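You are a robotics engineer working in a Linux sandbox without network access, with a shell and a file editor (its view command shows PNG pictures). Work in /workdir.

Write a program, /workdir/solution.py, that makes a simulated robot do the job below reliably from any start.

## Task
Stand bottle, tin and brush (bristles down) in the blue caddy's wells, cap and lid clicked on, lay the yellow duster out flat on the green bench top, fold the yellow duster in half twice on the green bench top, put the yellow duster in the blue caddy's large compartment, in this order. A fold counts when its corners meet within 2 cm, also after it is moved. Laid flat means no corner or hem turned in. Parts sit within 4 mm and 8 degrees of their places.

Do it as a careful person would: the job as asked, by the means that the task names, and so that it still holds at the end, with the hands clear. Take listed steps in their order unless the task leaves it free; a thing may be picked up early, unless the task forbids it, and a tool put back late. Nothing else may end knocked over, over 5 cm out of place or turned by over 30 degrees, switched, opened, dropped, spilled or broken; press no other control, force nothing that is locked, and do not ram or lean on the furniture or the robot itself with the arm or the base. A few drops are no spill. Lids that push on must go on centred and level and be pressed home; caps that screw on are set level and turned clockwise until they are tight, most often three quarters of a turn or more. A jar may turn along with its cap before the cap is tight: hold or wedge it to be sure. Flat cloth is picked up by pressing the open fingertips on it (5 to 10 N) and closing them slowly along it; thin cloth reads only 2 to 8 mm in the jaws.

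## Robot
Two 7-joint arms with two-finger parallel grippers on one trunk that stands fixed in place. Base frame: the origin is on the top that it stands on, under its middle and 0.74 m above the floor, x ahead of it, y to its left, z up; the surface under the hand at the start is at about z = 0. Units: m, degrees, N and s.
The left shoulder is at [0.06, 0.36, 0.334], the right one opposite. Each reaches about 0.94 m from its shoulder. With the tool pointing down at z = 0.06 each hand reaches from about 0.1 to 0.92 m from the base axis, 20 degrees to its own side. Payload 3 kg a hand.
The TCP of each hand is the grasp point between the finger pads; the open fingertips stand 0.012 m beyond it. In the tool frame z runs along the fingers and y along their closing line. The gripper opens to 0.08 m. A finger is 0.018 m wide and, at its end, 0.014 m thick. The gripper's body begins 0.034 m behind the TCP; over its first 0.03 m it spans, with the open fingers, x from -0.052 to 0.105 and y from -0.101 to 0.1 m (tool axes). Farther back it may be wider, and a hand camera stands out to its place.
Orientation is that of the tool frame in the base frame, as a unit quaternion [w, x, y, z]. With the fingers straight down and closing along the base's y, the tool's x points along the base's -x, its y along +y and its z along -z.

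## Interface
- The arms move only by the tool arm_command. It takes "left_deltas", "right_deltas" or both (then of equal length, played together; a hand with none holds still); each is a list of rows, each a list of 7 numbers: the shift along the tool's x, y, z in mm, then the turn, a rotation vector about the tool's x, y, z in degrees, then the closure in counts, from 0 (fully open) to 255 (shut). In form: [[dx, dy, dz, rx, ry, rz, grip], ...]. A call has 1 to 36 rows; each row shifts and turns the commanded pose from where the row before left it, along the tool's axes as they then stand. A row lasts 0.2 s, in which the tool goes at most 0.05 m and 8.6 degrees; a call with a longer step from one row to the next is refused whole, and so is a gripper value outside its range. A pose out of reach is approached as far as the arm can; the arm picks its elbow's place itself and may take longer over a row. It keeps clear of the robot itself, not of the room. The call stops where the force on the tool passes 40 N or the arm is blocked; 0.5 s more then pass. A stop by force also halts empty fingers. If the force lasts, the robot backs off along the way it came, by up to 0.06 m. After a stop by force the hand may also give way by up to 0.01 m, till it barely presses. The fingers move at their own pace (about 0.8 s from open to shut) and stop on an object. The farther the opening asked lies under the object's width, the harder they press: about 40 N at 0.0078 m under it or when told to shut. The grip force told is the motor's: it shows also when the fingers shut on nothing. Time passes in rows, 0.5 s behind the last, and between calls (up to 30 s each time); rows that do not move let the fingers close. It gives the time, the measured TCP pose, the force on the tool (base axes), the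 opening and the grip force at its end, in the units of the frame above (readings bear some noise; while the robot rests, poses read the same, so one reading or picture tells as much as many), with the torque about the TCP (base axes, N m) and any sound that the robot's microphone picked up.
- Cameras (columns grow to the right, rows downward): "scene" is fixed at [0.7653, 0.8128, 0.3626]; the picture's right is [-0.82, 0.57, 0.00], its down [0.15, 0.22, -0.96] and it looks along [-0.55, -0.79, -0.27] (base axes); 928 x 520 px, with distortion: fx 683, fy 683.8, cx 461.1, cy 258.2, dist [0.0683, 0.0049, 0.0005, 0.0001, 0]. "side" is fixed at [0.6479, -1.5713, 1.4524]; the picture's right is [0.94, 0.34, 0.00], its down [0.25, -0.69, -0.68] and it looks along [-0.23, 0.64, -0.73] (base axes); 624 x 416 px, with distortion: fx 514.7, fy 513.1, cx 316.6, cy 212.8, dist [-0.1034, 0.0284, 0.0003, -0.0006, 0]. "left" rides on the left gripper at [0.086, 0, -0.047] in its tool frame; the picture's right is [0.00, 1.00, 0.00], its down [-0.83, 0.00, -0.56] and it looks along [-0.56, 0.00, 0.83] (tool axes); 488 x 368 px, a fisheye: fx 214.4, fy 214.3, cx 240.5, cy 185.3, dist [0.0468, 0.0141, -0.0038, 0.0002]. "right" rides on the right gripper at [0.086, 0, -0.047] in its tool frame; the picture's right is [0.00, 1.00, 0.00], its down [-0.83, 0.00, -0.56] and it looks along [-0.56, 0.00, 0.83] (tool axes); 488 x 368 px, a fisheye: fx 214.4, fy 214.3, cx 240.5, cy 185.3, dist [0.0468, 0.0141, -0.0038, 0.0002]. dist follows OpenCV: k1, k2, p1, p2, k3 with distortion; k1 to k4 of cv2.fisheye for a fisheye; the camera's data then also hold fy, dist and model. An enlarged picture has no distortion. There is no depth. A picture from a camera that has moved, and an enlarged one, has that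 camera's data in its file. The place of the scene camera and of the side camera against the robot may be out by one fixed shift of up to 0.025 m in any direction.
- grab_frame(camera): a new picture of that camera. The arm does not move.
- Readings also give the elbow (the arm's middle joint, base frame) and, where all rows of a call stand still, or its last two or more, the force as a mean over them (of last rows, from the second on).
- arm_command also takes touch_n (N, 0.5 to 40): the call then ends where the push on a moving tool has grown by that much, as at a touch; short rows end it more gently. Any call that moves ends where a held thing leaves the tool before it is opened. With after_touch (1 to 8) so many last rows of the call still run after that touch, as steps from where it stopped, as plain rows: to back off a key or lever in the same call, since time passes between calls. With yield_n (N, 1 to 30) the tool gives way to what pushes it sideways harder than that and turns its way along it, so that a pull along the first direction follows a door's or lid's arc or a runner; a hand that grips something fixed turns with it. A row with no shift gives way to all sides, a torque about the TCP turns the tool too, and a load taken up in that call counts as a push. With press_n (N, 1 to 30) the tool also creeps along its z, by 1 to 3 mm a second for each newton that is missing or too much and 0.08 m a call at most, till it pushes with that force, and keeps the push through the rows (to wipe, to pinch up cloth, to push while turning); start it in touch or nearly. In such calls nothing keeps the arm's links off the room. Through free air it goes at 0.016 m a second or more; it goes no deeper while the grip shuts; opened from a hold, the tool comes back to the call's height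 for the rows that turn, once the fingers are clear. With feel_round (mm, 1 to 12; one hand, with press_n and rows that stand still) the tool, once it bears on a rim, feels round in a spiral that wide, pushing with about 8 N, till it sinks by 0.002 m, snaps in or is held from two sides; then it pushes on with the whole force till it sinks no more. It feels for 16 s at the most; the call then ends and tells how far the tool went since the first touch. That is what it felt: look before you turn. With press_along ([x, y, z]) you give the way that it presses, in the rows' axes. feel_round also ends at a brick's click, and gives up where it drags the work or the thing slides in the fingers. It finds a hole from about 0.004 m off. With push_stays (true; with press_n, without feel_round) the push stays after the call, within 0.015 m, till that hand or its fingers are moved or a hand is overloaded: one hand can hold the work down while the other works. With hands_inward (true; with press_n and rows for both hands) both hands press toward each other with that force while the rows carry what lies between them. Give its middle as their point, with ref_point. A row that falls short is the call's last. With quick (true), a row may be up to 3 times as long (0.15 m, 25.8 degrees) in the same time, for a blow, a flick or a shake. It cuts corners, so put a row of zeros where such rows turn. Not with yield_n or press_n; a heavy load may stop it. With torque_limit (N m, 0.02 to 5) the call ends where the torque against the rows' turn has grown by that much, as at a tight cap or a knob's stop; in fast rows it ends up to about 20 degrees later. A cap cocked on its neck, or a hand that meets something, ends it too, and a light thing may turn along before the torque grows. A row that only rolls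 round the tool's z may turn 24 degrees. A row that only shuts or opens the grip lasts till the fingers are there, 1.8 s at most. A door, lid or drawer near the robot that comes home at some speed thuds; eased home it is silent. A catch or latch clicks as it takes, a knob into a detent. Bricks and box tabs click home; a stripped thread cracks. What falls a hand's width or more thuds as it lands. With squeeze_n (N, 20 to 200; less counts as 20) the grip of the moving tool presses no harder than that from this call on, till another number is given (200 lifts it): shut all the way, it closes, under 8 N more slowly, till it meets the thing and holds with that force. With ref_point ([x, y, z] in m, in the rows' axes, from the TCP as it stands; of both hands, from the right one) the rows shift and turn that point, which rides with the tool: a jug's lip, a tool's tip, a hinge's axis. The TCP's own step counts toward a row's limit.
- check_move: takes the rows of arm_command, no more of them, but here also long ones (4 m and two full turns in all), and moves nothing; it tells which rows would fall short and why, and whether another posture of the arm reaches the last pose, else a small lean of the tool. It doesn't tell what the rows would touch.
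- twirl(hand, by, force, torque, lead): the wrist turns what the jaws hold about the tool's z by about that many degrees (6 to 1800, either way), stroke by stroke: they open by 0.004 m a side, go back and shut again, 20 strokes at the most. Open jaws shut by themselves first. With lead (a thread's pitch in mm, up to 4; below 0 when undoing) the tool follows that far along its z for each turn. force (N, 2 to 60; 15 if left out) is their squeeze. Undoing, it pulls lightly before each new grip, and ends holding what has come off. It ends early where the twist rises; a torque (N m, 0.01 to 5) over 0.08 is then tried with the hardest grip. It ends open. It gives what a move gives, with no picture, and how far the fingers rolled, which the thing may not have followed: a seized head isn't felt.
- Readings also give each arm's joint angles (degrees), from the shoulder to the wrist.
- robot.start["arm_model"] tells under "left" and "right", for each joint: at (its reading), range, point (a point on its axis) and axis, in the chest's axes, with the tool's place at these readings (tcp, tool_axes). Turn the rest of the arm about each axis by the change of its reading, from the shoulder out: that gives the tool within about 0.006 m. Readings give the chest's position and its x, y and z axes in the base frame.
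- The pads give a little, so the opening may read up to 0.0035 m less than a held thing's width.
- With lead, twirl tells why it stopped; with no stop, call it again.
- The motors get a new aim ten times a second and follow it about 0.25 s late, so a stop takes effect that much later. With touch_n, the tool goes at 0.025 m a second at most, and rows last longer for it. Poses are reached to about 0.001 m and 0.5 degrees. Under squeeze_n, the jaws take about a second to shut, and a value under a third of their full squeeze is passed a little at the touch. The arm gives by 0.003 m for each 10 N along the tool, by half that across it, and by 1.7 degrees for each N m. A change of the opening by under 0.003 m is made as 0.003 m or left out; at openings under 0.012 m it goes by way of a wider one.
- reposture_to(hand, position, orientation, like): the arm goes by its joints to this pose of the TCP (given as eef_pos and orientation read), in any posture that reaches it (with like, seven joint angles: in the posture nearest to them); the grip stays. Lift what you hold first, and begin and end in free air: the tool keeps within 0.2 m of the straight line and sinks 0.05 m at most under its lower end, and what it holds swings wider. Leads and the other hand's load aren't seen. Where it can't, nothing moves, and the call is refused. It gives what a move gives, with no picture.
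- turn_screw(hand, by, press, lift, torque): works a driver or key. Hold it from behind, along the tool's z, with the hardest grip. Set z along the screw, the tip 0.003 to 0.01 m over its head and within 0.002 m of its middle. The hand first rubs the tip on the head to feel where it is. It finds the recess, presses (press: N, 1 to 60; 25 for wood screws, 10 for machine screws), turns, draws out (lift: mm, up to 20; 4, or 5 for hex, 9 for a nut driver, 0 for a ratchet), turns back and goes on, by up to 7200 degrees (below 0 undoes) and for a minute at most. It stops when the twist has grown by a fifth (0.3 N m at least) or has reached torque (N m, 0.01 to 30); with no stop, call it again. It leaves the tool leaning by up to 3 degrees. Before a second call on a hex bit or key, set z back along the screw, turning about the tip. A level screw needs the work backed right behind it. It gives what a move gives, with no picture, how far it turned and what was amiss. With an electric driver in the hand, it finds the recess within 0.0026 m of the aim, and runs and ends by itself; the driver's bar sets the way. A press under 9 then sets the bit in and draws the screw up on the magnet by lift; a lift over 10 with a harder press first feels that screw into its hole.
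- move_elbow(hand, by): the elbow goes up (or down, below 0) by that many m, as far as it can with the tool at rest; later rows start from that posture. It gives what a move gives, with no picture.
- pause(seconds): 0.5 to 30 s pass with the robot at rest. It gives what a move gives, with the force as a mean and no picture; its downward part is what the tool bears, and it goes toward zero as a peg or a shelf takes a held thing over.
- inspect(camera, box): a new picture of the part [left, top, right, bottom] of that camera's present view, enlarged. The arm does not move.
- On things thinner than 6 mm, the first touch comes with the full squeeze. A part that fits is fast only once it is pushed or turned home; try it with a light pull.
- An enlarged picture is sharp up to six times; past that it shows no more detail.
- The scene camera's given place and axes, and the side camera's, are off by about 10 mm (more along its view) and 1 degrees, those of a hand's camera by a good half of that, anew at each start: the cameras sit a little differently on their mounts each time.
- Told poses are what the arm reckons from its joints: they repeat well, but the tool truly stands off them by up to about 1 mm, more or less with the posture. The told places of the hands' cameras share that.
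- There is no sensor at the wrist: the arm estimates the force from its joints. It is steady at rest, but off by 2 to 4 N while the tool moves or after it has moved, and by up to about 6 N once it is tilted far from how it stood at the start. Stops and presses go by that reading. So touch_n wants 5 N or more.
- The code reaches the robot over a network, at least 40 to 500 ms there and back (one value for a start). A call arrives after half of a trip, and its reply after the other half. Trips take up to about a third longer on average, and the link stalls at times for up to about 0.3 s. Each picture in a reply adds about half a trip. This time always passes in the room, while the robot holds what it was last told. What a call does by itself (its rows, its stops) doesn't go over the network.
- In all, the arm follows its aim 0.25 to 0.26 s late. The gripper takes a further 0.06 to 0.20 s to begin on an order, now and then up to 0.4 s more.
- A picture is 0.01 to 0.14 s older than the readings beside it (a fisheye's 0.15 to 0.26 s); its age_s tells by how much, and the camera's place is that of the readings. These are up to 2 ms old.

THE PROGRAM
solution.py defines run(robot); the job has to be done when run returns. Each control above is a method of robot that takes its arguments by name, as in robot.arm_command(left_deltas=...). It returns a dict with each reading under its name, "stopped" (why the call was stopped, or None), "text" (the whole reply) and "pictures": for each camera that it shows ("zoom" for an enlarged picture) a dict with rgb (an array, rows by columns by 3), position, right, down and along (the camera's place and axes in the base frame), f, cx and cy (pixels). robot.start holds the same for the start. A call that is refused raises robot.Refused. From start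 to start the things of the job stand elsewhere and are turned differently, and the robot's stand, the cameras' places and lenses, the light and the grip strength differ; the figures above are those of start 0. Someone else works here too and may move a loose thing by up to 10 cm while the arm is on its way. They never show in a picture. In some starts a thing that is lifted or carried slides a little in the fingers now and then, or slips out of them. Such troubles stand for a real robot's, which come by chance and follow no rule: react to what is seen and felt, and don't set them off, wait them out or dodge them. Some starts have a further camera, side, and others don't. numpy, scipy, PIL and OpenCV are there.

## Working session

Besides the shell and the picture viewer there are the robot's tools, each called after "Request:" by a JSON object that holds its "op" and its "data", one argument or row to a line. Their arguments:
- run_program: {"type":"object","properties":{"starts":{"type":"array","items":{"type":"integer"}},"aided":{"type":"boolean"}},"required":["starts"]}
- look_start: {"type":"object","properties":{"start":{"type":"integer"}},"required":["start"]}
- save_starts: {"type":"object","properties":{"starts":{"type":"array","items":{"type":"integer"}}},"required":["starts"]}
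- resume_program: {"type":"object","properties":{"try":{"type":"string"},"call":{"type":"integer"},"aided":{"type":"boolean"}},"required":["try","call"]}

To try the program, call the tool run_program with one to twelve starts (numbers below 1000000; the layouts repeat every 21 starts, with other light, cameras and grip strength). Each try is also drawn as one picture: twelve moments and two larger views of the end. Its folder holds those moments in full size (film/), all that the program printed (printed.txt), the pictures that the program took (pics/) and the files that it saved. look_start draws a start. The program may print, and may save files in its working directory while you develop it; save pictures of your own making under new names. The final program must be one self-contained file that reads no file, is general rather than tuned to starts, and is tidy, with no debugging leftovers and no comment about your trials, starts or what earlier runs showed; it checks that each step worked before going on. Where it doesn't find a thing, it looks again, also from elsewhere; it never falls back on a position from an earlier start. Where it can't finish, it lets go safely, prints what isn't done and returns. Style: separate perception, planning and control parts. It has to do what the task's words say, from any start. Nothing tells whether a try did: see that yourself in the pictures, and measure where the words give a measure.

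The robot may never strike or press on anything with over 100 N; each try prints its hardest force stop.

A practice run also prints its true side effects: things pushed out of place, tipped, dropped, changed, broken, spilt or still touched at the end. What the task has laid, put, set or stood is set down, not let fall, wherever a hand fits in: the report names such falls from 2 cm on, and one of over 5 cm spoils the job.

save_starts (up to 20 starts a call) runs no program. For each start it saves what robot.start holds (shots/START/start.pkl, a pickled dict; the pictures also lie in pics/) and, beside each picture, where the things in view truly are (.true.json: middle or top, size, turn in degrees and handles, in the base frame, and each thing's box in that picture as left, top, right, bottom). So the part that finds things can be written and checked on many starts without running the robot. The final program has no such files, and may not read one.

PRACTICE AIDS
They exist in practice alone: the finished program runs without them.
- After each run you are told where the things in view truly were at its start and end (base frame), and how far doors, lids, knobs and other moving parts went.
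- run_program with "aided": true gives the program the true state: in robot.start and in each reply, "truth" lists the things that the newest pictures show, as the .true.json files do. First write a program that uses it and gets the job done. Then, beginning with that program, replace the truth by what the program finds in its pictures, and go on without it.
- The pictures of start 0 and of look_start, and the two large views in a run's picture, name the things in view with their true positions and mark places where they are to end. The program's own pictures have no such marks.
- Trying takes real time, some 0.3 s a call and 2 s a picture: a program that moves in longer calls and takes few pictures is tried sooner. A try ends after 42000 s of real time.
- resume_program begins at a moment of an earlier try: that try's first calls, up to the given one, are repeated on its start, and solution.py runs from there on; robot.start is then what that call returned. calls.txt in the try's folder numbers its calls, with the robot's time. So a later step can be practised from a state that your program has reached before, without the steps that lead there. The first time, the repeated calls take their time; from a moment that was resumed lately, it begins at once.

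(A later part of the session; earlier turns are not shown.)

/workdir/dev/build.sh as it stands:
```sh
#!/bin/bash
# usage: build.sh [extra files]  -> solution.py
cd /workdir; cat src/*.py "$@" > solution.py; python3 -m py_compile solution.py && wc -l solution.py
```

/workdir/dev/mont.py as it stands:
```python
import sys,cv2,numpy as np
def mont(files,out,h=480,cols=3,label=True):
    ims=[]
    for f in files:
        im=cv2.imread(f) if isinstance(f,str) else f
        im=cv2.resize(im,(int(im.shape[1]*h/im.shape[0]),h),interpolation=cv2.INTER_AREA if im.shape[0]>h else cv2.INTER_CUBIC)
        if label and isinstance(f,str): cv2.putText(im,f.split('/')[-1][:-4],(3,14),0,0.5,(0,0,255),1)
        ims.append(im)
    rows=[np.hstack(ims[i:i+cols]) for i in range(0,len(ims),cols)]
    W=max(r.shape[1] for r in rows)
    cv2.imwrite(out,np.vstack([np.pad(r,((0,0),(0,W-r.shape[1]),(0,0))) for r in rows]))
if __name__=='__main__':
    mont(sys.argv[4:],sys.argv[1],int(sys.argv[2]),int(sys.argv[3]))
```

```bash
cd /workdir && cat src/d_control.py src/e_job.py
```

```text
# ======================================================================================
# Control
# ======================================================================================

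ROW_TIME = 0.2
Pace = namedtuple('Pace', 'speed spin quick')        # m/s, degrees/s, whether rows are quick ones
FAST, BRISK = Pace(0.40, 90, True), Pace(0.23, 41, False)
STEADY, GENTLE, SLOW = Pace(0.14, 41, False), Pace(0.10, 30, False), Pace(0.025, 10, False)


class Arms:
    """Moves the hands through lists of poses and keeps the newest readings."""

    def __init__(self, robot):
        self.robot = robot
        self.state = robot.start
        self.model = robot.start['arm_model']
        self.chest = np.array(robot.start['chest position'])
        self.aim = {hand: Pose(0, 0, 0, 45, gap=self.gap(hand)) for hand in HANDS}
        self.sounds = ''

    def gap(self, hand):
        return self.state[hand + '_finger_gap']

    def force(self, hand):
        return TO_BENCH @ self.state[hand + '_contact_force']

    def shoulder(self, hand):
        return TO_BENCH @ (self.chest + self.model[hand]['point'][0])

    def stands_easy(self, hand):
        """Whether the elbow is up and the upper arm untwisted, which keeps the arms apart."""
        return self.state[hand + '_elbow'][2] > 0.58 and abs(self.state[hand + '_joint angles'][2]) < 22

    def pose(self, hand):
        w, x, y, z = self.state[hand + '_orientation']
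        axes = TO_BENCH @ Rotation.from_quat([x, y, z, w]).as_matrix() @ FINGERS_DOWN
        yaw, roll, pitch = Rotation.from_matrix(axes).as_euler('ZXY', degrees=True)
        aim = self.aim[hand]
        return Pose(*TO_BENCH @ self.state[hand + '_eef_pos'], wrap(yaw, aim.yaw), pitch, -roll, aim.gap)

    def steps(self, paths, pace):
        """For each hand, its pose now and after each row on the way through its path.  The hands keep abreast."""
        paths = {hand: np.array([self.pose(hand), *(path if isinstance(path, list) else [path])])
                 for hand, path in paths.items()}
        spans = np.array([np.diff(path, axis=0) for path in paths.values()])
        times = np.maximum(length(spans[..., :3]) / pace.speed, np.abs(spans[..., 3:6]).sum(axis=-1) / pace.spin)
        counts = np.maximum(np.ceil(times.max(axis=0) / ROW_TIME - 1e-6), 1).astype(int)
        return {hand: [Pose(*path[0])] + [Pose(*values[:6], end[6]) for start, end, count in zip(path, path[1:], counts)
                                          for values in np.linspace(start, end, count + 1)[1:]]
                for hand, path in paths.items()}

    @staticmethod
    def rows(steps, first=0):
        """One call's worth of rows, from a step on."""
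        def row(a, b):
            spin = Rotation.from_matrix(a.axes.T @ b.axes).as_rotvec(degrees=True)
            return np.round([*1000 * (b.point - a.point) @ a.axes, *spin, 255 * np.clip(1 - b.gap / 0.08, 0, 1)], 4).tolist()

        return {hand + '_deltas': list(map(row, poses[first:], poses[first + 1:first + 37])) for hand, poses in steps.items()}

    def note(self, reply):
        self.state = reply
        self.sounds += str(reply.get('heard', ''))

    def move(self, paths, pace=BRISK, rest=0, **options):
        """Leads hands through poses and lets them rest for so many rows; False if they are stopped."""
        steps = {hand: poses + poses[-1:] * rest for hand, poses in self.steps(paths, pace).items()}
        self.aim.update({hand: poses[-1] for hand, poses in steps.items()})
        hand, poses = next(iter(steps.items()))
        for first in range(0, len(poses) - 1, 36):
            self.note(self.robot.arm_command(**self.rows(steps, first), **options, **({'quick': True} if pace.quick else {})))
            if 'left the tool' in str(self.state['stopped']) and not options and self.bear(steps):
                done = min(np.argmin([length(pose.point - self.pose(hand).point) for pose in poses[1:]]) + 2, len(poses))
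                return done == len(poses) or self.move({hand: steps[hand][done:] for hand in steps}, pace)
            if self.state['stopped'] or any('out of reach' in key for key in self.state):
                return False
        return True

    def can_move(self, paths):
        return 'fall short' not in self.robot.check_move(**self.rows(self.steps(paths, Pace(0.5, 100, True))))['text']

    def bear(self, hands):
        """Whether the jaws of all these hands are held apart by something."""
        return all(self.gap(hand) > self.aim[hand].gap + 0.0009 and self.state[hand + '_grasp_force'] > 1.5 for hand in hands)

    def press(self, hand, force, rows, **options):
        """Presses straight down, however the hand leans."""
        pose = self.pose(hand)
        return self.move({hand: pose}, rest=rows - 1, press_n=force, press_along=(-UP @ pose.axes).tolist(), **options)

    def pinch(self, hands, force, sweep=(0.0, 0.0), holds=(0.0,)):
        """Presses the open fingertips on cloth and closes them along it; with `sweep`, one finger stays
        where it is while the other closes that way.  The jaws end at the first of the openings `holds` that
        bears on the cloth, since a harder grip squeezes inner layers out.  False if a hand got nothing."""
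        paths, sweep, loose = {}, np.array(sweep), hands
        for hand in hands:
            pose = self.pose(hand)
            gaps = np.linspace(pose.gap, 0.015, int(max(self.aim[hand].gap for hand in hands) / 0.009) + 1)
            paths[hand] = [pose] * 3 + [pose.but(gap=gap).shifted(*(pose.gap - gap) / 2 * sweep).shifted(0.0003 * (i % 2))
                                        for i, gap in enumerate(gaps)][1:]
        self.move(paths, press_n=force)
        if max(self.gap(hand) for hand in hands) > 0.02:
            return False
        for before, gap in zip((0.015, *holds), holds):
            self.move({hand: self.pose(hand).but(gap=gap).shifted(*(before - gap) / 3 * sweep, 0.001) for hand in loose})
            loose = [hand for hand in hands if not self.bear([hand])]
            if not loose:
                return all(self.gap(hand) < 0.016 for hand in hands)
        return False

    def swing(self, hand, pose, joints):
        """Goes to a pose by the joints, into the posture nearest to the given one."""
        x, y, z, w = Rotation.from_matrix(TO_BENCH.T @ pose.axes).as_quat()
        try:
            self.note(self.robot.reposture_to(hand=hand, position=(pose.point @ TO_BENCH).tolist(),
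                                              orientation=[w, x, y, z], like=[float(q) for q in joints]))
        except self.robot.Refused:
            return False
        self.aim[hand] = pose.but(gap=self.aim[hand].gap)
        return not self.state['stopped']

    def swing_out(self, hand, pose, elbow=30):
        """Goes to a pose with the elbow swung outward, away from the post between the arms."""
        side = 1 if hand == 'right' else -1
        toward = bearing(pose.point - self.shoulder(hand))
        wrist = side * (toward - pose.yaw) + 0.4 * elbow
        return self.swing(hand, pose, [side * (toward - 45) - elbow, 20, elbow, 130, -0.7 * elbow, 40, wrist])


class Eye:
    """The right hand's camera."""

    def __init__(self, robot, arms):
        self.robot, self.arms = robot, arms
        self.mount, self.cast = np.zeros(6), np.zeros(2)
        self.lens = Picture(robot.start['pictures']['right'], self.mount)
        pose = arms.pose('right')
        self.offset, self.attitude = (self.lens.origin - pose.point) @ pose.axes, pose.axes.T @ self.lens.axes

    def over(self, u, v, z, yaw, pitch=20.0):
        """The hand's pose that puts the camera at a point."""
        return Pose(*(np.array([u, v, z]) - Pose(0, 0, 0, yaw, pitch).axes @ self.offset), yaw, pitch)

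    def look(self):
        return Picture(self.robot.grab_frame(camera='right')['pictures']['right'], self.mount, self.cast)

    def zoom(self, point, radius):
        """An enlarged picture of a ball about a point."""
        pose = self.arms.pose('right')
        self.lens.told_origin, self.lens.told_axes = pose.point + pose.axes @ self.offset, pose.axes @ self.attitude
        self.lens.remount(self.mount)
        size = np.array(self.lens.rgb.shape[1::-1])
        half = np.clip(np.arctan(radius / length(point - self.lens.origin)) * self.lens.focal[0], 30, 150)
        middle = np.clip(self.lens.project(np.array(point)), half, size - half)
        box = [int(x) for x in (*(middle - half), *(middle + half))]
        return Picture(self.robot.inspect(camera='right', box=box)['pictures']['zoom'], self.mount, self.cast)


# ======================================================================================
# The job
# ======================================================================================

class Stuck(Exception):
    """A step that can't be finished."""


class Station:
    """The robot at its bench: finds things and keeps track of them."""
    PARKED = Pose(-0.125, 0.75, 0.293, 0, 5), (45, -40, -70, 135, -45, 70, -45)
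    LOOKOUTS = ((0.40, 0.20, 0.42, 100), (0.12, 0.20, 0.36, 150), (0.62, 0.10, 0.42, 60), (0.50, -0.10, 0.42, 20))

    def __init__(self, robot):
        self.arms = Arms(robot)
        self.eye = Eye(robot, self.arms)
        self.scene = Scene({hand: self.arms.shoulder(hand) for hand in HANDS})

    @property
    def here(self):
        return self.arms.pose('right')

    def go(self, path, pace=BRISK, **options):
        return self.arms.move({'right': path}, pace, **options)

    def rise(self, z=0.16):
        return self.here.z > z - 0.01 or self.go(self.here.but(z=z), FAST)

    def travel(self, pose):
        """Takes the empty right hand to a pose in free air."""
        self.rise()
        path = [pose.but(z=max(pose.z, 0.16)), pose]
        return self.go(path, FAST, rest=1) or (self.arms.swing_out('right', path[0]) and self.go(pose, rest=1))

    def stage(self, point, anew=False):
        """Puts the hand short of a point, in an easy posture and with the point in the camera's view."""
        yaw = self.scene.easy_yaw(point)
        u, v = point[:2] - (0.12 if point[0] < 0.15 else 0.0) * heading(yaw)
        self.rise()
        if anew or length(self.here.point[:2] - (u, v)) > 0.2:
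            self.arms.swing_out('right', Pose(u, max(v, 0.2) if u < 0.15 else v, 0.17, yaw, -15), 35)

    def lookouts(self):
        for lookout in self.LOOKOUTS:
            if self.travel(self.eye.over(*lookout)):
                yield self.eye.look()

    def get_ready(self):
        """Clears the left arm away, finds the caddy and calibrates the hand's camera on it."""
        self.arms.swing('left', *self.PARKED)
        for overview in self.lookouts():
            self.eye.cast = overview.cast = bench_tint(overview)
            caddy = find_caddy(overview)
            if caddy is None:
                continue
            well, pictures = seat_of('tin', caddy).point + 0.016 * UP, [overview]
            for turn_by in (-90, 0, 90):
                self.travel(Pose(well[0], well[1], 0.16, self.scene.easy_yaw(well) + turn_by, -8))
                pictures += [self.eye.look(), self.eye.zoom(well, 0.11)]
            self.eye.mount, self.scene.caddy, misfit = calibrate(pictures, caddy)
            if misfit < 0.0005:
                self.note_heap(overview)
                return
        raise Stuck('the caddy was not found')

    def note_heap(self, picture):
        outline = duster_outline(picture, 0.01)
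        if outline is not None:
            middle = middle_of(outline)
            self.scene.duster = np.vstack([np.insert(middle + share * (outline - middle), 2, z, axis=1)
                                           for share, z in ((1.0, 0.03), (0.7, 0.07))])

    def update_caddy(self, picture):
        """Follows the caddy in a picture; False if it is no longer about where it was."""
        caddy = track_caddy(picture, self.scene.caddy)
        if caddy is None:
            rough = find_caddy(picture)
            caddy = rough and track_caddy(picture, rough)
        if caddy is not None:
            for name, place in self.scene.parts.items():
                if in_caddy(place.point, self.scene.caddy):
                    point = caddy.carry((place.point - self.scene.caddy.point) @ self.scene.caddy.axes)
                    self.scene.parts[name] = Place(*point, place.yaw + caddy.yaw - self.scene.caddy.yaw, *place[4:])
            self.scene.caddy = caddy
        return caddy is not None

    def see(self, names, point, radius=0.07):
        """Notes the places of those of the named parts that show about a point, and returns them."""
        seen = see_parts(self.eye.zoom(point, radius), names, self.scene.caddy)
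        self.scene.parts.update(seen)
        return seen

    def survey(self, names, picture):
        """Notes the places of the named parts, taking a close look at each patch of their colours in a picture."""
        seen = {}
        for colour in dict.fromkeys(PARTS[name].colour for name in names):
            for _, spot in patches(picture, colour):
                wanted = [name for name in names if name not in seen]
                if any(PARTS[name].colour == colour for name in wanted):
                    seen.update(self.see(wanted, spot))
        return seen

    def search(self, name, others):
        """Looks for a part, first from where the hand is and then all over the bench."""
        for picture in chain([self.eye.look()], self.lookouts()):
            self.update_caddy(picture)
            if name in self.survey([name, *others], picture):
                return
        raise Stuck(f'the {name} was not found')

    def clear_hands(self):
        """Sets down whatever the hands hold and lifts them clear."""
        for hand in HANDS:
            if self.arms.aim[hand].gap < 0.01 and self.arms.bear([hand]):
                self.arms.move({hand: self.arms.pose(hand).but(z=0.012)}, SLOW, touch_n=8)
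            pose = self.arms.pose(hand).but(gap=min(0.08, self.arms.gap(hand) + PLAY))
            if pose.z < 0.15:
                self.arms.move({hand: [pose, pose.but(z=0.16)]})


class Packer:
    """Stands the parts in the caddy and clicks the cap and the lid on."""

    def __init__(self, station):
        self.station, self.arms, self.eye, self.scene = station, station.arms, station.eye, station.scene
        self.go = station.go
        self.loose = list(PARTS)

    def pack(self, name):
        for _ in range(8):
            if name not in self.scene.parts:
                self.station.search(name, self.loose)
            grasp = self.approach(name)
            if not (grasp and self.pick(name, grasp)):
                continue
            if not self.scene.parts[name].upright:
                self.put_by(name, grasp)
            elif self.seat(name, grasp) and self.is_seated(name):
                return self.loose.remove(name)
        raise Stuck(f'the {name} could not be put in its place')

    def hover(self, name, grasp):
        top = self.scene.parts[name].carry(PARTS[name].hull)[:, 2].max()
        return grasp.but(z=top + 0.045)

    def approach(self, name):
        """Brings the hand over a part and sights it from there.  Returns the grasp, or None."""
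        for attempt in range(3):
            self.station.stage(self.scene.parts[name].point, anew=attempt == 1)
            self.station.survey(self.loose, self.eye.look())
            grasp = next((grasp for grasp in islice(grasps(name, self.scene), 8 * (attempt + 1)) if self.arms.can_move(
                {'right': [grasp.but(z=0.15), self.hover(name, grasp), grasp]})), None)
            if grasp is None:
                continue
            before, hover = self.scene.parts[name], self.hover(name, grasp)
            self.go([hover.but(z=max(hover.z + 0.02, 0.12)), hover], rest=1)
            if not self.station.see([name], grasp.point - 0.01 * UP) and before.upright:
                break
            place = self.scene.parts[name]
            aim = grasp_of(name, place, grasp.yaw, grasp.pitch)
            if place.upright == before.upright and length(aim.point - grasp.point) < 0.02 and abs(aim.yaw - grasp.yaw) < 25:
                return aim
        del self.scene.parts[name]
        self.station.rise()
        return None

    def holds(self, grasp):
        return -0.005 < self.arms.gap('right') - (grasp.gap - PLAY) < 0.003

    def pick(self, name, grasp):
        shut = grasp.but(gap=0.0)
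        if (self.go([grasp.but(z=self.station.here.z), grasp], STEADY)
                and self.go([shut, shut.shifted(dz=0.012)], STEADY) and self.holds(grasp)):
            return True
        return self.give_up(name)

    def give_up(self, name):
        """Leaves a part to be looked for and taken afresh."""
        self.station.clear_hands()
        self.scene.parts.pop(name, None)
        return False

    def carry(self, name, grasp, target, height):
        """Carries the held part until its foot is at a height over a target.  Returns the pose that sets it there."""
        hold = hold_of(grasp, self.scene.parts[name])
        options = settings(name, self.scene, grasp, target)[:3]
        for lift in (0.0, 0.04, 0.1):
            for setting in options:
                above = setting.shifted(dz=height - target.z)
                route = carry_route(name, self.scene, hold, self.station.here, above)
                route = [pose.shifted(dz=lift) for pose in route[:-1]] + route[-1:]
                if self.arms.can_move({'right': route + [setting]}):
                    return setting if self.go(route, STEADY, rest=1) and self.holds(grasp) else None
        return None

    def seat(self, name, grasp):
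        """Carries the held part to its seat, feels it in and lets go."""
        part, before = PARTS[name], seat_of(name, self.scene.caddy)
        setting = self.carry(name, grasp, before, part.mouth + 0.024)
        if setting is None:
            return self.put_by(name, grasp)
        self.station.update_caddy(self.eye.look())
        seat = seat_of(name, self.scene.caddy)
        aim = setting.shifted(*seat.point - before.point).but(yaw=setting.yaw + seat.yaw - before.yaw, gap=0.0)
        above = aim.but(z=self.station.here.z)
        self.arms.sounds = ''
        self.go([above, aim.shifted(dz=part.mouth - part.seat + 0.012)], STEADY)
        self.go(aim.shifted(dz=-0.004), SLOW, touch_n=8)
        if not self.holds(grasp):
            return self.give_up(name)
        if not self.clicked() and self.station.here.z > aim.z + (0.003 if part.host else 0.008):
            self.arms.press('right', 20 if part.host else 9, 5, feel_round=4)
        if part.host and not self.clicked():
            self.arms.press('right', 20, 6)
        if not self.clicked() and self.station.here.z > aim.z + (0.005 if part.host else 0.012):
            self.go(above, rest=1)
            return self.put_by(name, grasp)
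        self.scene.parts[name] = seat
        opened = self.station.here.but(gap=setting.gap)
        self.go([opened, opened.but(z=0.16)], rest=1)
        return not part.host or self.press_home(name, seat, aim)

    def clicked(self):
        return 'snap' in self.arms.sounds

    def press_home(self, name, seat, setting):
        """Presses with the shut fingertips on a cap or a lid that has not clicked yet.  Returns whether it has."""
        thumb = thumb_on(name, seat, setting)
        if not self.clicked():
            self.go([thumb.but(z=0.16), thumb.shifted(dz=0.006)], STEADY)
            self.arms.press('right', 30, 9)
            if not self.clicked():
                self.go(self.station.here.shifted(dz=-0.016), SLOW, rest=2)
            self.go(thumb.but(z=0.16), rest=1)
        return self.clicked()

    def put_by(self, name, grasp):
        """Sets the held part on the bare bench, to be taken afresh."""
        for spot in free_spots(self.scene, self.station.here.point, name)[:30:10]:
            setting = self.holds(grasp) and self.carry(name, grasp, Place(*spot, self.scene.caddy.yaw), 0.012)
            if setting:
                self.go(setting.but(gap=0.0).shifted(dz=-0.003), SLOW, touch_n=6)
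                self.go(self.station.here.but(gap=setting.gap))
                break
        return self.give_up(name)

    def is_seated(self, name):
        """Looks whether a part stands where it belongs.  A click tells more than the picture does."""
        self.station.update_caddy(self.eye.look())
        seat = seat_of(name, self.scene.caddy)
        del self.scene.parts[name]
        if not (self.station.see([name], seat.point + 0.03 * UP) or self.station.survey([name], self.eye.look())):
            self.station.search(name, ())
        place = self.scene.parts[name]
        return place.upright and length(place.point - seat.point) < (0.02 if PARTS[name].host else 0.004)
```

```bash
cd /workdir && cat src/f_fold.py; cat dev/x37.py dev/p0.py dev/v.sh dev/vs.sh; cat dev/hook.py dev/clothhook.py dev/f0.py dev/x30.py dev/x31.py
```

```text
class Folder:
    """Lays the duster out, folds it twice and puts it in the caddy."""
    ASIDE = Pose(0.10, 0.54, 0.22, -35)

    def __init__(self, station):
        self.station, self.arms, self.eye, self.scene = station, station.arms, station.eye, station.scene
        self.lays = plan_lays(self.scene.caddy)
        self.outline, self.led = None, np.zeros(2)

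    # ---- looking

    def stand_back(self, near):
        """Takes the left hand aside and the right hand's camera over a point, with both elbows up."""
        poses = {'left': self.ASIDE, 'right': self.eye.over(*near, 0.40, min(135, self.scene.easy_yaw(np.append(near, 0))))}
        paths = {}
        for hand, pose in poses.items():
            here = self.arms.pose(hand)
            paths[hand] = [here if here.z > 0.1 else here.shifted(*-0.03 * heading(here.yaw)).but(z=0.12), pose]
        arrived = self.arms.move(paths, FAST, rest=2)
        for hand, pose in poses.items():
            if not (arrived and self.arms.stands_easy(hand)):
                self.arms.swing_out(hand, pose, 10)

    def look(self, z=0.002, near=None):
        """Sights the duster from above.  Returns the four sides that fit it best."""
        if near is None:
            near = self.lays.spot if self.outline is None else middle_of(self.outline)
        for attempt in range(3):
            self.stand_back(near)
            pictures = chain([self.eye.look()], self.station.lookouts())
            self.outline = next((outline for outline in (duster_outline(picture, z) for picture in pictures)
                                 if outline is not None), None)
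            if self.outline is None:
                break
            middle = middle_of(self.outline)
            if length(middle - near) < 0.10 or attempt == 2:
                radius = length(self.outline - middle).max() + 0.015
                close = duster_outline(self.eye.zoom(np.append(middle, z), radius), z)
                self.outline = self.outline if close is None else close
                return fit_quad(self.outline)
            near = middle
        raise Stuck('the duster was not found')

    # ---- the moves that the steps are made of

    def approach(self, grips):
        """The hands' paths to just above their grips, each coming from its own side."""
        return {hand: [grip.shifted(*-0.05 * heading(grip.yaw)).but(z=0.14), grip.but(z=0.06)]
                for hand, grip in grips.items()}

    def reach(self, grips):
        """Brings the hands over their grips; False if they can't get there or the duster has moved."""
        return (grips is not None and self.arms.move(self.approach(grips), FAST, rest=1)
                and not duster_is_gone(self.eye.look(), self.outline))

    def take(self, grips, force=7, **options):
        """Pinches the duster; where that fails the hands are drawn clear again."""
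        return self.reach(grips) and (self.arms.move(grips, GENTLE) and self.arms.pinch(list(grips), force, **options)
                                      or self.let_go(list(grips)))

    def held(self, hands):
        return {hand: self.arms.pose(hand) for hand in hands}

    def let_go(self, hands):
        """Opens the jaws a little and draws the hands back along their fingers."""
        poses = {hand: self.arms.pose(hand).but(gap=0.034) for hand in hands}
        self.arms.move({hand: [pose, pose.shifted(*-0.045 * pose.axes[:, 2])] for hand, pose in poses.items()}, GENTLE)
        return False

    def lay_down(self, hands, spacing, lay):
        """Hangs the held cloth, lays it along the bench and lets go.  False if it slipped on the way."""
        up, down = laying_paths(self.scene, self.held(hands), spacing, lay)
        rising, sinking = (BRISK, STEADY) if lay.profile is WHOLE else (STEADY, GENTLE)
        whole = self.arms.move(up, rising, rest=2) and self.arms.move(down, sinking)
        if not whole:
            self.set_down(hands)
        whole = whole and self.arms.bear(hands)
        self.let_go(hands)
        self.led = heading(lay.way)
        return whole

    def set_down(self, hands):
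        """Lowers whatever the hands still hold, drawing it out across the middle of the work space."""
        poses = self.held(hands)
        middle, spot = np.mean([pose.point for pose in poses.values()], axis=0), self.lays.spot
        shift = spot + (0, min(0.4 * middle[2], 0.12) * np.sign(spot[1] - middle[1])) - middle[:2]
        self.arms.move({hand: pose.shifted(*shift).but(z=0.03) for hand, pose in poses.items()}, STEADY)

    def slide(self, strokes):
        """Presses shut fingertips on the cloth and shifts each by its stroke."""
        paths = self.approach({hand: tip for hand, (tip, _) in strokes.items()})
        if self.arms.move(paths, FAST, rest=1):
            for hand, (tip, stroke) in strokes.items():
                drawn = [tip.shifted(*share * stroke, -0.0042) for share in (0, 0, 0.25, 0.5, 0.75, 1, 1)]
                paths[hand] = [tip.shifted(dz=0.003), *drawn, drawn[-1].but(z=0.04)]
            self.arms.move(paths, STEADY)

    # ---- the steps

    def spread(self, lay, misses):
        """Hangs the duster by two corners and lays it down; after a miss, by other corners."""
        options = list(spreading_grips(self.scene, self.outline, self.led))
        for grips, spacing in options[misses % len(options):]:
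            if self.arms.can_move({hand: path + [grips[hand]] for hand, path in self.approach(grips).items()}):
                return self.take(grips) and self.lay_down(list(grips), spacing, lay)
        return False

    def lay_out(self):
        """Spreads the duster till it lies flat and square.  Returns its sides."""
        spreads, misses, strokes = 0, 0, 1
        for _ in range(18):
            quad = self.look()
            handy = lies_handy(quad, self.lays.spot)
            if handy and strokes == 0 and is_spread(quad):
                self.slide(smoothing_strokes(self.scene, quad, self.led))
                strokes += 1
            elif handy and is_flat(quad):
                if abs(skew(quad)) < 0.007 or strokes > 3:
                    return quad
                self.slide(squaring_strokes(self.scene, quad))
                strokes += 1
            elif self.spread(self.lays.spreads[spreads % 2], misses // 2):
                spreads, misses, strokes = spreads + 1, 0, 0
            else:
                misses += 1
        raise Stuck('the duster could not be laid flat')

    def fold_once(self, quad):
        """Lifts the duster by the middles of two hems, so that it hangs in half, and lays it down."""
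        return self.take(crease_grips(self.scene, quad, self.lays.fold.way)) and self.lay_down(HANDS, None, self.lays.fold)

    def fold_again(self):
        """Carries one end of the once folded duster over to the other."""
        for _ in range(3):
            quad = self.look(0.004)
            if not is_folded(quad, 1):
                break
            near, far = np.array(side_toward(quad, 0)), np.array(side_toward(quad, 180)[::-1])
            along = unit((far - near).sum(axis=0))
            if not self.take(end_grips(self.scene, self.outline, near, along), 9, sweep=along, holds=(FOUR_LAYERS, 0.0)):
                continue
            held, far_end = self.held(HANDS), strip_end(self.outline, far, along)
            if not self.lift_end(held, folding_paths(held, far_end), along):
                continue
            outline = duster_outline(self.eye.zoom(np.append(far.mean(axis=0), 0.003), 0.11), 0.003)
            paths = folding_paths(held, far_end if outline is None else strip_end(outline, far, along))
            whole = self.arms.move({hand: path[-2:] for hand, path in paths.items()}, STEADY) and self.arms.bear(HANDS)
            self.arms.move({hand: ironing_path(pose, along) for hand, pose in self.held(HANDS).items()}, GENTLE)
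            return whole
        return False

    def lift_end(self, held, paths, along):
        """Takes the gathered end most of the way over, or lays it back if a layer stays behind."""
        lifted = self.arms.move({hand: path[:2] for hand, path in paths.items()}, GENTLE, rest=2)
        behind = paths['right'][1].point[:2] - 0.03 * along
        if lifted and self.arms.bear(HANDS) and not cloth_lies_at(self.eye.look(), behind, 0.012):
            if self.arms.move({hand: path[2:-2] for hand, path in paths.items()}, STEADY, rest=2):
                return True
        self.arms.move({hand: pose.shifted(*-0.01 * along).but(z=0.025) for hand, pose in held.items()}, GENTLE)
        self.arms.move({hand: ironing_path(pose, -along) for hand, pose in self.held(HANDS).items()}, GENTLE)
        return False

    def stow(self):
        """Draws the twice folded duster into the caddy by its last crease."""
        quad = self.look(0.009)
        for _ in range(3):
            if not is_folded(quad, 2):
                break
            self.station.update_caddy(self.eye.look())
            if in_compartment(self.outline, self.scene.caddy):
                return True
            grips, inward = bundle_grip(self.scene, self.outline, quad)
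            if self.take(grips, 8, sweep=inward, holds=(EIGHT_LAYERS, FOUR_LAYERS)):
                self.arms.move({'right': stowing_path(self.arms.pose('right'), self.scene.caddy)}, GENTLE)
                self.let_go(['right'])
                quad = self.look(0.012, self.scene.caddy.carry([*COMPARTMENT, 0])[:2])
            else:
                quad = self.look(0.009)
        return False

    def put_away(self):
        self.arms.swing_out('left', self.ASIDE, 10)
        for _ in range(6):
            if self.fold_once(self.lay_out()) and self.fold_again() and self.stow():
                return
        raise Stuck('the duster could not be folded and put in the caddy')
def run(robot):
    "resumed after fold 2: stow by the first crease"
    try:
        r,st=station_for(robot); f=Folder(st); A=f.arms; sc=st.scene
        if FOLD2:
            trace(Folder,'take','lift_end',enter=True); f.fold_again(); f.look(.009)
        f.outline=duster_outline(f.eye.zoom(np.append(truec(r).mean(axis=0)[:2]+.072,.009),.12),.009); quad=fit_quad(f.outline); rel(r,'bench'); log('   HERE',r.n)
        closed,opn=side_toward(quad,90); inward=left_of(unit(opn-closed))
        edge,_=crossing(f.outline,closed+OFF*unit(opn-closed),inward)
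        p=edge_pinch(edge,inward,opn-closed,DEPTH,0.009); p=p.but(roll=p.roll*ROLL/2.7)
        f.take(share_out(sc,p),8,sweep=inward,holds=HOLDS); rel(r,'shut %.4f'%A.gap('right'))
        held=A.pose('right'); scene_zoom(r,held.point-[0,.0,0],.09)
        path=[held.shifted(0,.004).but(z=.026)]+[held.shifted(du,dv).but(z=z,yaw=held.yaw+dy) for du,dv,z,dy in TURN]+[Pose(*p,held.gap) for p in PATH]
        for a,b in SPLIT:
            A.move({'right':path[a:b]},Pace(SPEED,40,False)); rel(r,'%.4f'%A.gap('right'))
            if b<len(path): scene_zoom(r,A.pose('right').point*[1,1,.5]-[.03,.0,0],.12)
        f.let_go(['right']); rel(r,'end')
        A.move({'right':f.eye.over(.62,.28,.3,100)},FAST,rest=2); f.eye.zoom(np.array([.62,.28,.01]),.12)
    except Exception: log(traceback.format_exc()); print('crash')
FOLD2=False; OFF=.034; DEPTH=.032; ROLL=2.7; HOLDS=(.009,.0035); PATH=OVER_WALL; SPEED=.1; SHOTS=(1,3)
PITCH=20
#!/bin/bash
# build a stow variant: v.sh "PYTHON"
cd /workdir; echo "$1" > dev/p.py; bash dev/build.sh dev/hook.py dev/clothhook.py dev/p0.py dev/p.py ${2:-dev/x35.py}
#!/bin/bash
cd /workdir; d=$(ls -d runs/* | tail -1); echo $d $(date +%T); grep -E "^   C |REL|QUAD|STOP|Error|HERE|line" $d/log.txt | cut -c1-140
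# ---- development hook
import os, time, pickle, builtins, traceback
np.set_printoptions(precision=4,suppress=True,linewidth=220)
_log=None; _t0=time.time()
def log(*a):
    global _log
    if _log is None: _log=open('log.txt','w')
    _log.write(' '.join(str(x) for x in a)+'\n'); _log.flush()
TN={'bottle':'spray bottle','cap':'teal cap','tin':'polish tin','lid':'red lid','brush':'grille brush','caddy':'blue caddy','duster':'yellow duster'}
class Spy:
    def __init__(s,r):
        s.r=r; s.Refused=r.Refused; s.start=r.start; s.n=0; s.truth={}; s.told={}; s.k=int(os.getcwd().split('start')[-1]); s.keep(r.start)
    def keep(s,o):
        for t in o.get('truth',[]): s.truth[t['name']]=t
        for n,tn in TN.items():
            t=s.truth.get(tn)
            if not t: continue
            if n=='duster': d='%s open %s %s'%(np.round(np.array(t['own_corners'])@TO_BENCH.T,3).tolist(),t.get('lies_open'),t.get('top_z'))
            else: d='%s yaw %s tilt %s'%(np.round(TO_BENCH@t['centre'],4),t['yaw'],t['tilt'])
            if s.told.get(n)!=d: log('      T',n,d); s.told[n]=d
    def at(s,n): return TO_BENCH@s.truth[TN[n]]['centre']
    def __getattr__(s,name):
        f=getattr(s.r,name)
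        def call(**kw):
            try: o=f(**kw)
            except s.Refused as e: log('  REFUSED',name,str(e)[:200]); raise
            s.n+=1
            if name in('grab_frame','inspect'): log('  #%d %s'%(s.n,name))
            elif name=='check_move': log('  #%d check'%s.n,o['text'][:130].replace('\n',' ') if 'fall short' in o['text'] else 'ok')
            else:
                for h in('left','right'):
                    if h+'_deltas' in kw or kw.get('hand')==h:
                        w,x,y,z=o[h+'_orientation']; e=Rotation.from_matrix(TO_BENCH@Rotation.from_quat([x,y,z,w]).as_matrix()@FINGERS_DOWN).as_euler('ZXY',degrees=True)[[0,2,1]]*[1,1,-1]
                        log('  #%d t%.1f w%d %s%s'%(s.n,o['t'],time.time()-_t0,'swing ' if 'hand' in kw else '',h[0]),np.round(TO_BENCH@o[h+'_eef_pos'],4),np.round(e,1),'F',np.round(TO_BENCH@o[h+'_contact_force'],0),'gap',o[h+'_finger_gap'],'gf',round(o[h+'_grasp_force']),'q',np.round(o[h+'_joint angles']).astype(int))
                if o.get('stopped'): log('     STOP',o['stopped'][:100])
                for k in o:
                    if not k.startswith(('left_','right_','chest')) and k not in('t','text','stopped','truth','pictures') and 'allow a turn' not in k and 'stop' not in k: log('     *',k[:50],':',str(o[k])[:110])
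            s.keep(o)
            return o
        return call
def fmt(x):
    if isinstance(x,(float,np.floating)): return '%.4f'%x
    if isinstance(x,np.ndarray): return str(np.round(x,4)).replace('\n','') if x.size<=16 else '<%s>'%(x.shape,)
    if isinstance(x,(tuple,list)): return '('+', '.join(fmt(y) for y in x[:9])+')'
    if isinstance(x,dict): return '{'+', '.join('%s:%s'%(k,fmt(v)) for k,v in x.items())+'}'
    if isinstance(x,(str,int,bool,np.bool_)) or x is None: return str(x)
    return '.'
def trace(owner,*names,enter=False):
    for n in names:
        f=owner[n] if isinstance(owner,dict) else getattr(owner,n)
        def g(*a,_f=f,_n=n,**k):
            if enter: log('>>',_n,fmt(a)[:200])
            r=_f(*a,**k); log('<<' if enter else '   =',_n,'' if enter else [x for x in a if isinstance(x,str)],fmt(r)[:420]); return r
        if isinstance(owner,dict): owner[n]=g
        else: setattr(owner,n,g)
def scene_zoom(r,p,half):
    c=r.start['pictures']['scene']; d=np.array(p)@TO_BENCH-c['position']; x=c['cx']+c['f']*(d@c['right'])/(d@c['along']); y=c['cy']+c['f']*(d@c['down'])/(d@c['along'])
    k=half/length(d)*c['f']; H,W=c['rgb'].shape[:2]
    try: r.inspect(camera='scene',box=[int(max(0,x-k)),int(max(0,y-k*.7)),int(min(W,x+k)),int(min(H,y+k*.7))])
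    except r.Refused: pass
def pairs(r):
    t=r.truth.get(TN['duster'])
    if not t: return
    C=np.array(t['own_corners'])@TO_BENCH.T; d=lambda i,j,n:round(1000*length((C[i]-C[j])[:n]))
    log('   PAIRS',' '.join('%d%d:%d/%d'%(i,j,d(i,j,2),d(i,j,3)) for i in range(4) for j in range(i+1,4)),'open',t.get('lies_open'))
def cloth_hooks(r,side=True,corner=True):
    G=globals(); look=Folder.look
    def look2(s,*a,**k):
        q=look(s,*a,**k)
        if side: scene_zoom(r,[*middle_of(s.outline),.01],length(s.outline-middle_of(s.outline)).max()*1.1)
        if r.truth: rel(r)
        if q: log('   QUAD',q.corners.round(3).tolist(),'sides',(1000*q.sides).round(),'dent',round(1000*q.dent),'skew',round(1000*skew(q)))
        if corner and is_folded(q,2):
            c=q.corners[0]+(.015,.015); s.station.go(s.eye.over(*c,.20,s.arms.aim['right'].yaw),rest=2); p=s.eye.zoom(np.append(c,.01),.06)
            pickle.dump((p.__dict__,q.corners,truec(r) if r.truth else None,a[0] if a else 0),open('corner%d.pkl'%r.n,'wb'))
        return q
    Folder.look=look2
    lp=G['laying_paths']; mv=Arms.move; ups=[]; downs=[]
    def lp2(*a):
        o=lp(*a); ups.append(o[0]); downs.append(o[1]); return o
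    G['laying_paths']=lp2
    def mv2(s,paths,*a,**k):
        o=mv(s,paths,*a,**k)
        if side and ups and paths is ups[-1]:
            p=np.mean([x[-1].point for x in paths.values()],axis=0); scene_zoom(r,p*[1,1,.55],p[2]*.9+.03)
        if side and ups and paths is downs[-1]:
            p=np.mean([x[-1].point for x in paths.values()],axis=0); scene_zoom(r,(p+np.mean([x[0].point for x in paths.values()],axis=0))*[.5,.5,0]+[0,0,.02],.16)
        return o
    Arms.move=mv2
    trace(Folder,'spread','slide','fold_once','fold_again','stow','take','lift_end',enter=True); trace(G,'strip_end','cloth_lies_at','duster_is_gone','in_compartment')
def station_for(robot):
    "a station for a fresh or a resumed run"
    r=Spy(robot); f='/workdir/my/station%d.pkl'%r.k
    if 'arm_model' in robot.start and robot.start['t']<0.01:
        st=Station(r); st.get_ready(); pickle.dump((st.eye.mount,st.eye.cast,tuple(st.scene.caddy),{k:v for k,v in robot.start.items() if k!='truth'}),open(f,'wb'))
    else:
        mount,cast,caddy,r.start=pickle.load(open(f,'rb')); st=Station(r); st.eye.mount,st.eye.cast,st.scene.caddy=mount,cast,Place(*caddy)
        st.arms.state=robot.start if 'left_eef_pos' in robot.start else r.pause(seconds=.5)
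        for h,y in(('left',-45),('right',135)): st.arms.aim[h]=Pose(0,0,0,y,gap=0 if st.arms.state[h+'_grasp_force']>5 else st.arms.gap(h))
    return r,st
def truec(r): return np.array(r.truth[TN['duster']]['own_corners'])@TO_BENCH.T
def rel(r,tag=''):
    C=truec(r); d=C-C.mean(axis=0); D=length(C[:,None]-C[None])
    if D.max()<.1: log('   REL',tag,(1000*d).T.round().astype(int).tolist(),'at',C.mean(axis=0).round(3),'max3',round(1000*D.max()),'max2',round(1000*length(C[:,None,:2]-C[None,:,:2]).max()))
    else: log('   C',tag,(1000*C).round().astype(int).tolist(),'open',r.truth[TN['duster']].get('lies_open'),'top',r.truth[TN['duster']].get('top_z'))
RIGID_ONLY=False
def run(robot):
    try:
        r,st=station_for(robot); cloth_hooks(r,False)
        f=Folder(st); f.arms.swing_out('left',f.ASIDE,10)
        for _ in range(3):
            if f.fold_once(f.lay_out()):
                f.fold_again() and f.stow(); break
    except Stuck as e: log("STUCK",e); print(e)
    except Exception: log(traceback.format_exc()); print('crash')
_run=run
def run(robot):
    "whole job, traced; the cloth is done even where a part is stuck"
    r=Spy(robot); G=globals()
    trace(G,'see_parts','track_caddy','calibrate'); trace(Packer,'pack','approach','pick','seat','carry','put_by','is_seated','press_home',enter=True)
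    cloth_hooks(r,False,False)
    gr=Station.get_ready
    def gr2(st):
        gr(st); pickle.dump((st.eye.mount,st.eye.cast,tuple(st.scene.caddy),{k:v for k,v in robot.start.items() if k!='truth'}),open('/workdir/my/station%d.pkl'%r.k,'wb'))
    Station.get_ready=gr2
    if RIGID_ONLY: Folder.put_away=lambda s:None
    try: _run(r)
    except Exception: log(traceback.format_exc()); print('crash')
```

```bash
cd /workdir; cat dev/p.py; ls runs | tail -30 | tr '\n' ' '; nproc
```

```text
OFF=.085; DEPTH=.036; ROLL=4.5; HOLDS=(0.,); TURN=((.04,-.005,.028,-30),(.09,-.03,.03,-60)); SPLIT=((0,5),(5,7),(7,12)); PATH=[(.39,.31,.05,90,0,5),(.47,.29,.125,90,0,15),(.545,.285,.135,90,0,15),(.60,.285,.115,90,0,15),(.645,.285,.078,90,0,15),(.678,.285,.04,90,3,5),(.678,.285,.034,90,3,-5)]
064_start10 065_start10 066_start10 067_start10 068_start14 068_start15 069_start10 070_start10 071_start10 072_start16 072_start17 073_start3 073_start4 074_start18 074_start19 075_start18 075_start19 076_start20 076_start4 077_start4 078_start4 079_start4 080_start4 081_start4 082_start4 083_start4 084_start4 085_start4 086_start4 087_start4 2
```

```bash
cd /workdir && bash dev/v.sh "OFF=.095; DEPTH=.036; ROLL=4.5; HOLDS=(.0035,0.); TURN=((.04,-.005,.028,-30),(.09,-.03,.03,-60)); SPLIT=((0,5),(5,7),(7,12)); PATH=[(.40,.31,.04,90,0,15),(.47,.29,.058,90,0,35),(.53,.275,.06,90,0,35),(.59,.275,.056,90,0,32),(.65,.275,.05,90,0,25),(.678,.275,.042,90,3,15),(.678,.275,.034,90,3,-5)]" dev/x37.py
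```

```text
1740 solution.py
```

Request:
{"op": "resume_program", "data": {
  "try": "078_start4",
  "call": 240,
  "aided": true
}}

```text
start 4: the program ran to its end; ended at 396 s after 15 calls; force stops 0; side effects: none; picture: runs/088_start4/film.png
truly, at the start (base frame, m): spray bottle middle [0.025, 0.18, 0.051], turned 133.0 degrees; polish tin middle [0.111, 0.212, 0.025], turned 133.0 degrees; grille brush middle [0.219, 0.311, 0.025], turned 133.0 degrees; teal cap middle [0.081, 0.135, 0.02], turned 133.0 degrees; red lid middle [0.17, 0.267, 0.014], turned 133.0 degrees; yellow duster middle [0.354, -0.015, 0.019], its own corners [[0.332, -0.123, 0.001], [0.287, -0.022, 0.001], [0.302, -0.011, 0.013], [0.46, -0.025, 0.001]], 25% lying open; green bench top top [0.248, -0.177, 0.0], turned 135.0 degrees; blue caddy's large compartment top [0.636, -0.24, 0.004], turned 135.0 degrees; blue caddy middle [0.608, -0.269, 0.013], turned 135.0 degrees
truly, at the end (base frame, m): spray bottle middle [0.59, -0.396, 0.047], turned 137.0 degrees; polish tin middle [0.546, -0.352, 0.021], turned 2.0 degrees; grille brush middle [0.491, -0.299, 0.021], turned 136.0 degrees; teal cap middle [0.59, -0.396, 0.084], turned 147.0 degrees; red lid middle [0.546, -0.352, 0.037], turned 11.0 degrees; yellow duster middle [0.598, -0.224, 0.018], its own corners [[0.685, -0.17, 0.007], [0.687, -0.167, 0.006], [0.475, -0.156, 0.001], [0.463, -0.168, 0.007]], 34% lying open; green bench top top [0.248, -0.177, 0.0], turned 135.0 degrees; blue caddy's large compartment top [0.637, -0.241, 0.004], turned 135.0 degrees; blue caddy middle [0.609, -0.27, 0.013], turned 135.0 degrees; care kit board middle [0.134, 0.233, 0.004], turned 133.0 degrees
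```

```bash
cd /workdir && bash dev/vs.sh; d=$(ls -d runs/* | tail -1); ls $d/pics | grep png | tr '\n' ' '; python3 dev/mont.py my/m.png 330 3 $(ls $d/pics/*zoom*.png | tail -5)
```

```text
runs/088_start4 14:31:09
   REL bench [[5, -3, -7, 6], [-2, -3, 7, -1], [2, 1, -3, -2]] at [0.169 0.232 0.005] max3 16 max2 16
   HERE 1
   REL shut 0.0128 [[5, -3, -7, 6], [-2, -3, 6, -1], [3, 1, -2, -2]] at [0.169 0.233 0.004] max3 15 max2 15
     STOP stopped in row 19 (right hand): the held thing left the tool; the commanded pose is now the measured
   C 0.0033 [[347, 363, 8], [347, 370, 7], [259, 320, 3], [258, 302, 6]] open 0.28 top 0.066
   C 0.0033 [[535, 368, 7], [535, 372, 5], [364, 260, 4], [366, 243, 7]] open 0.31 top 0.065
   C 0.0033 [[605, 363, 7], [605, 367, 6], [448, 226, 1], [449, 207, 6]] open 0.31 top 0.049
   C end [[605, 364, 7], [604, 368, 6], [446, 226, 1], [446, 209, 7]] open 0.34 top 0.048
282_zoom.png 284_right.png 288_zoom.png 290_zoom.png 293_zoom.png 297_zoom.png 
```

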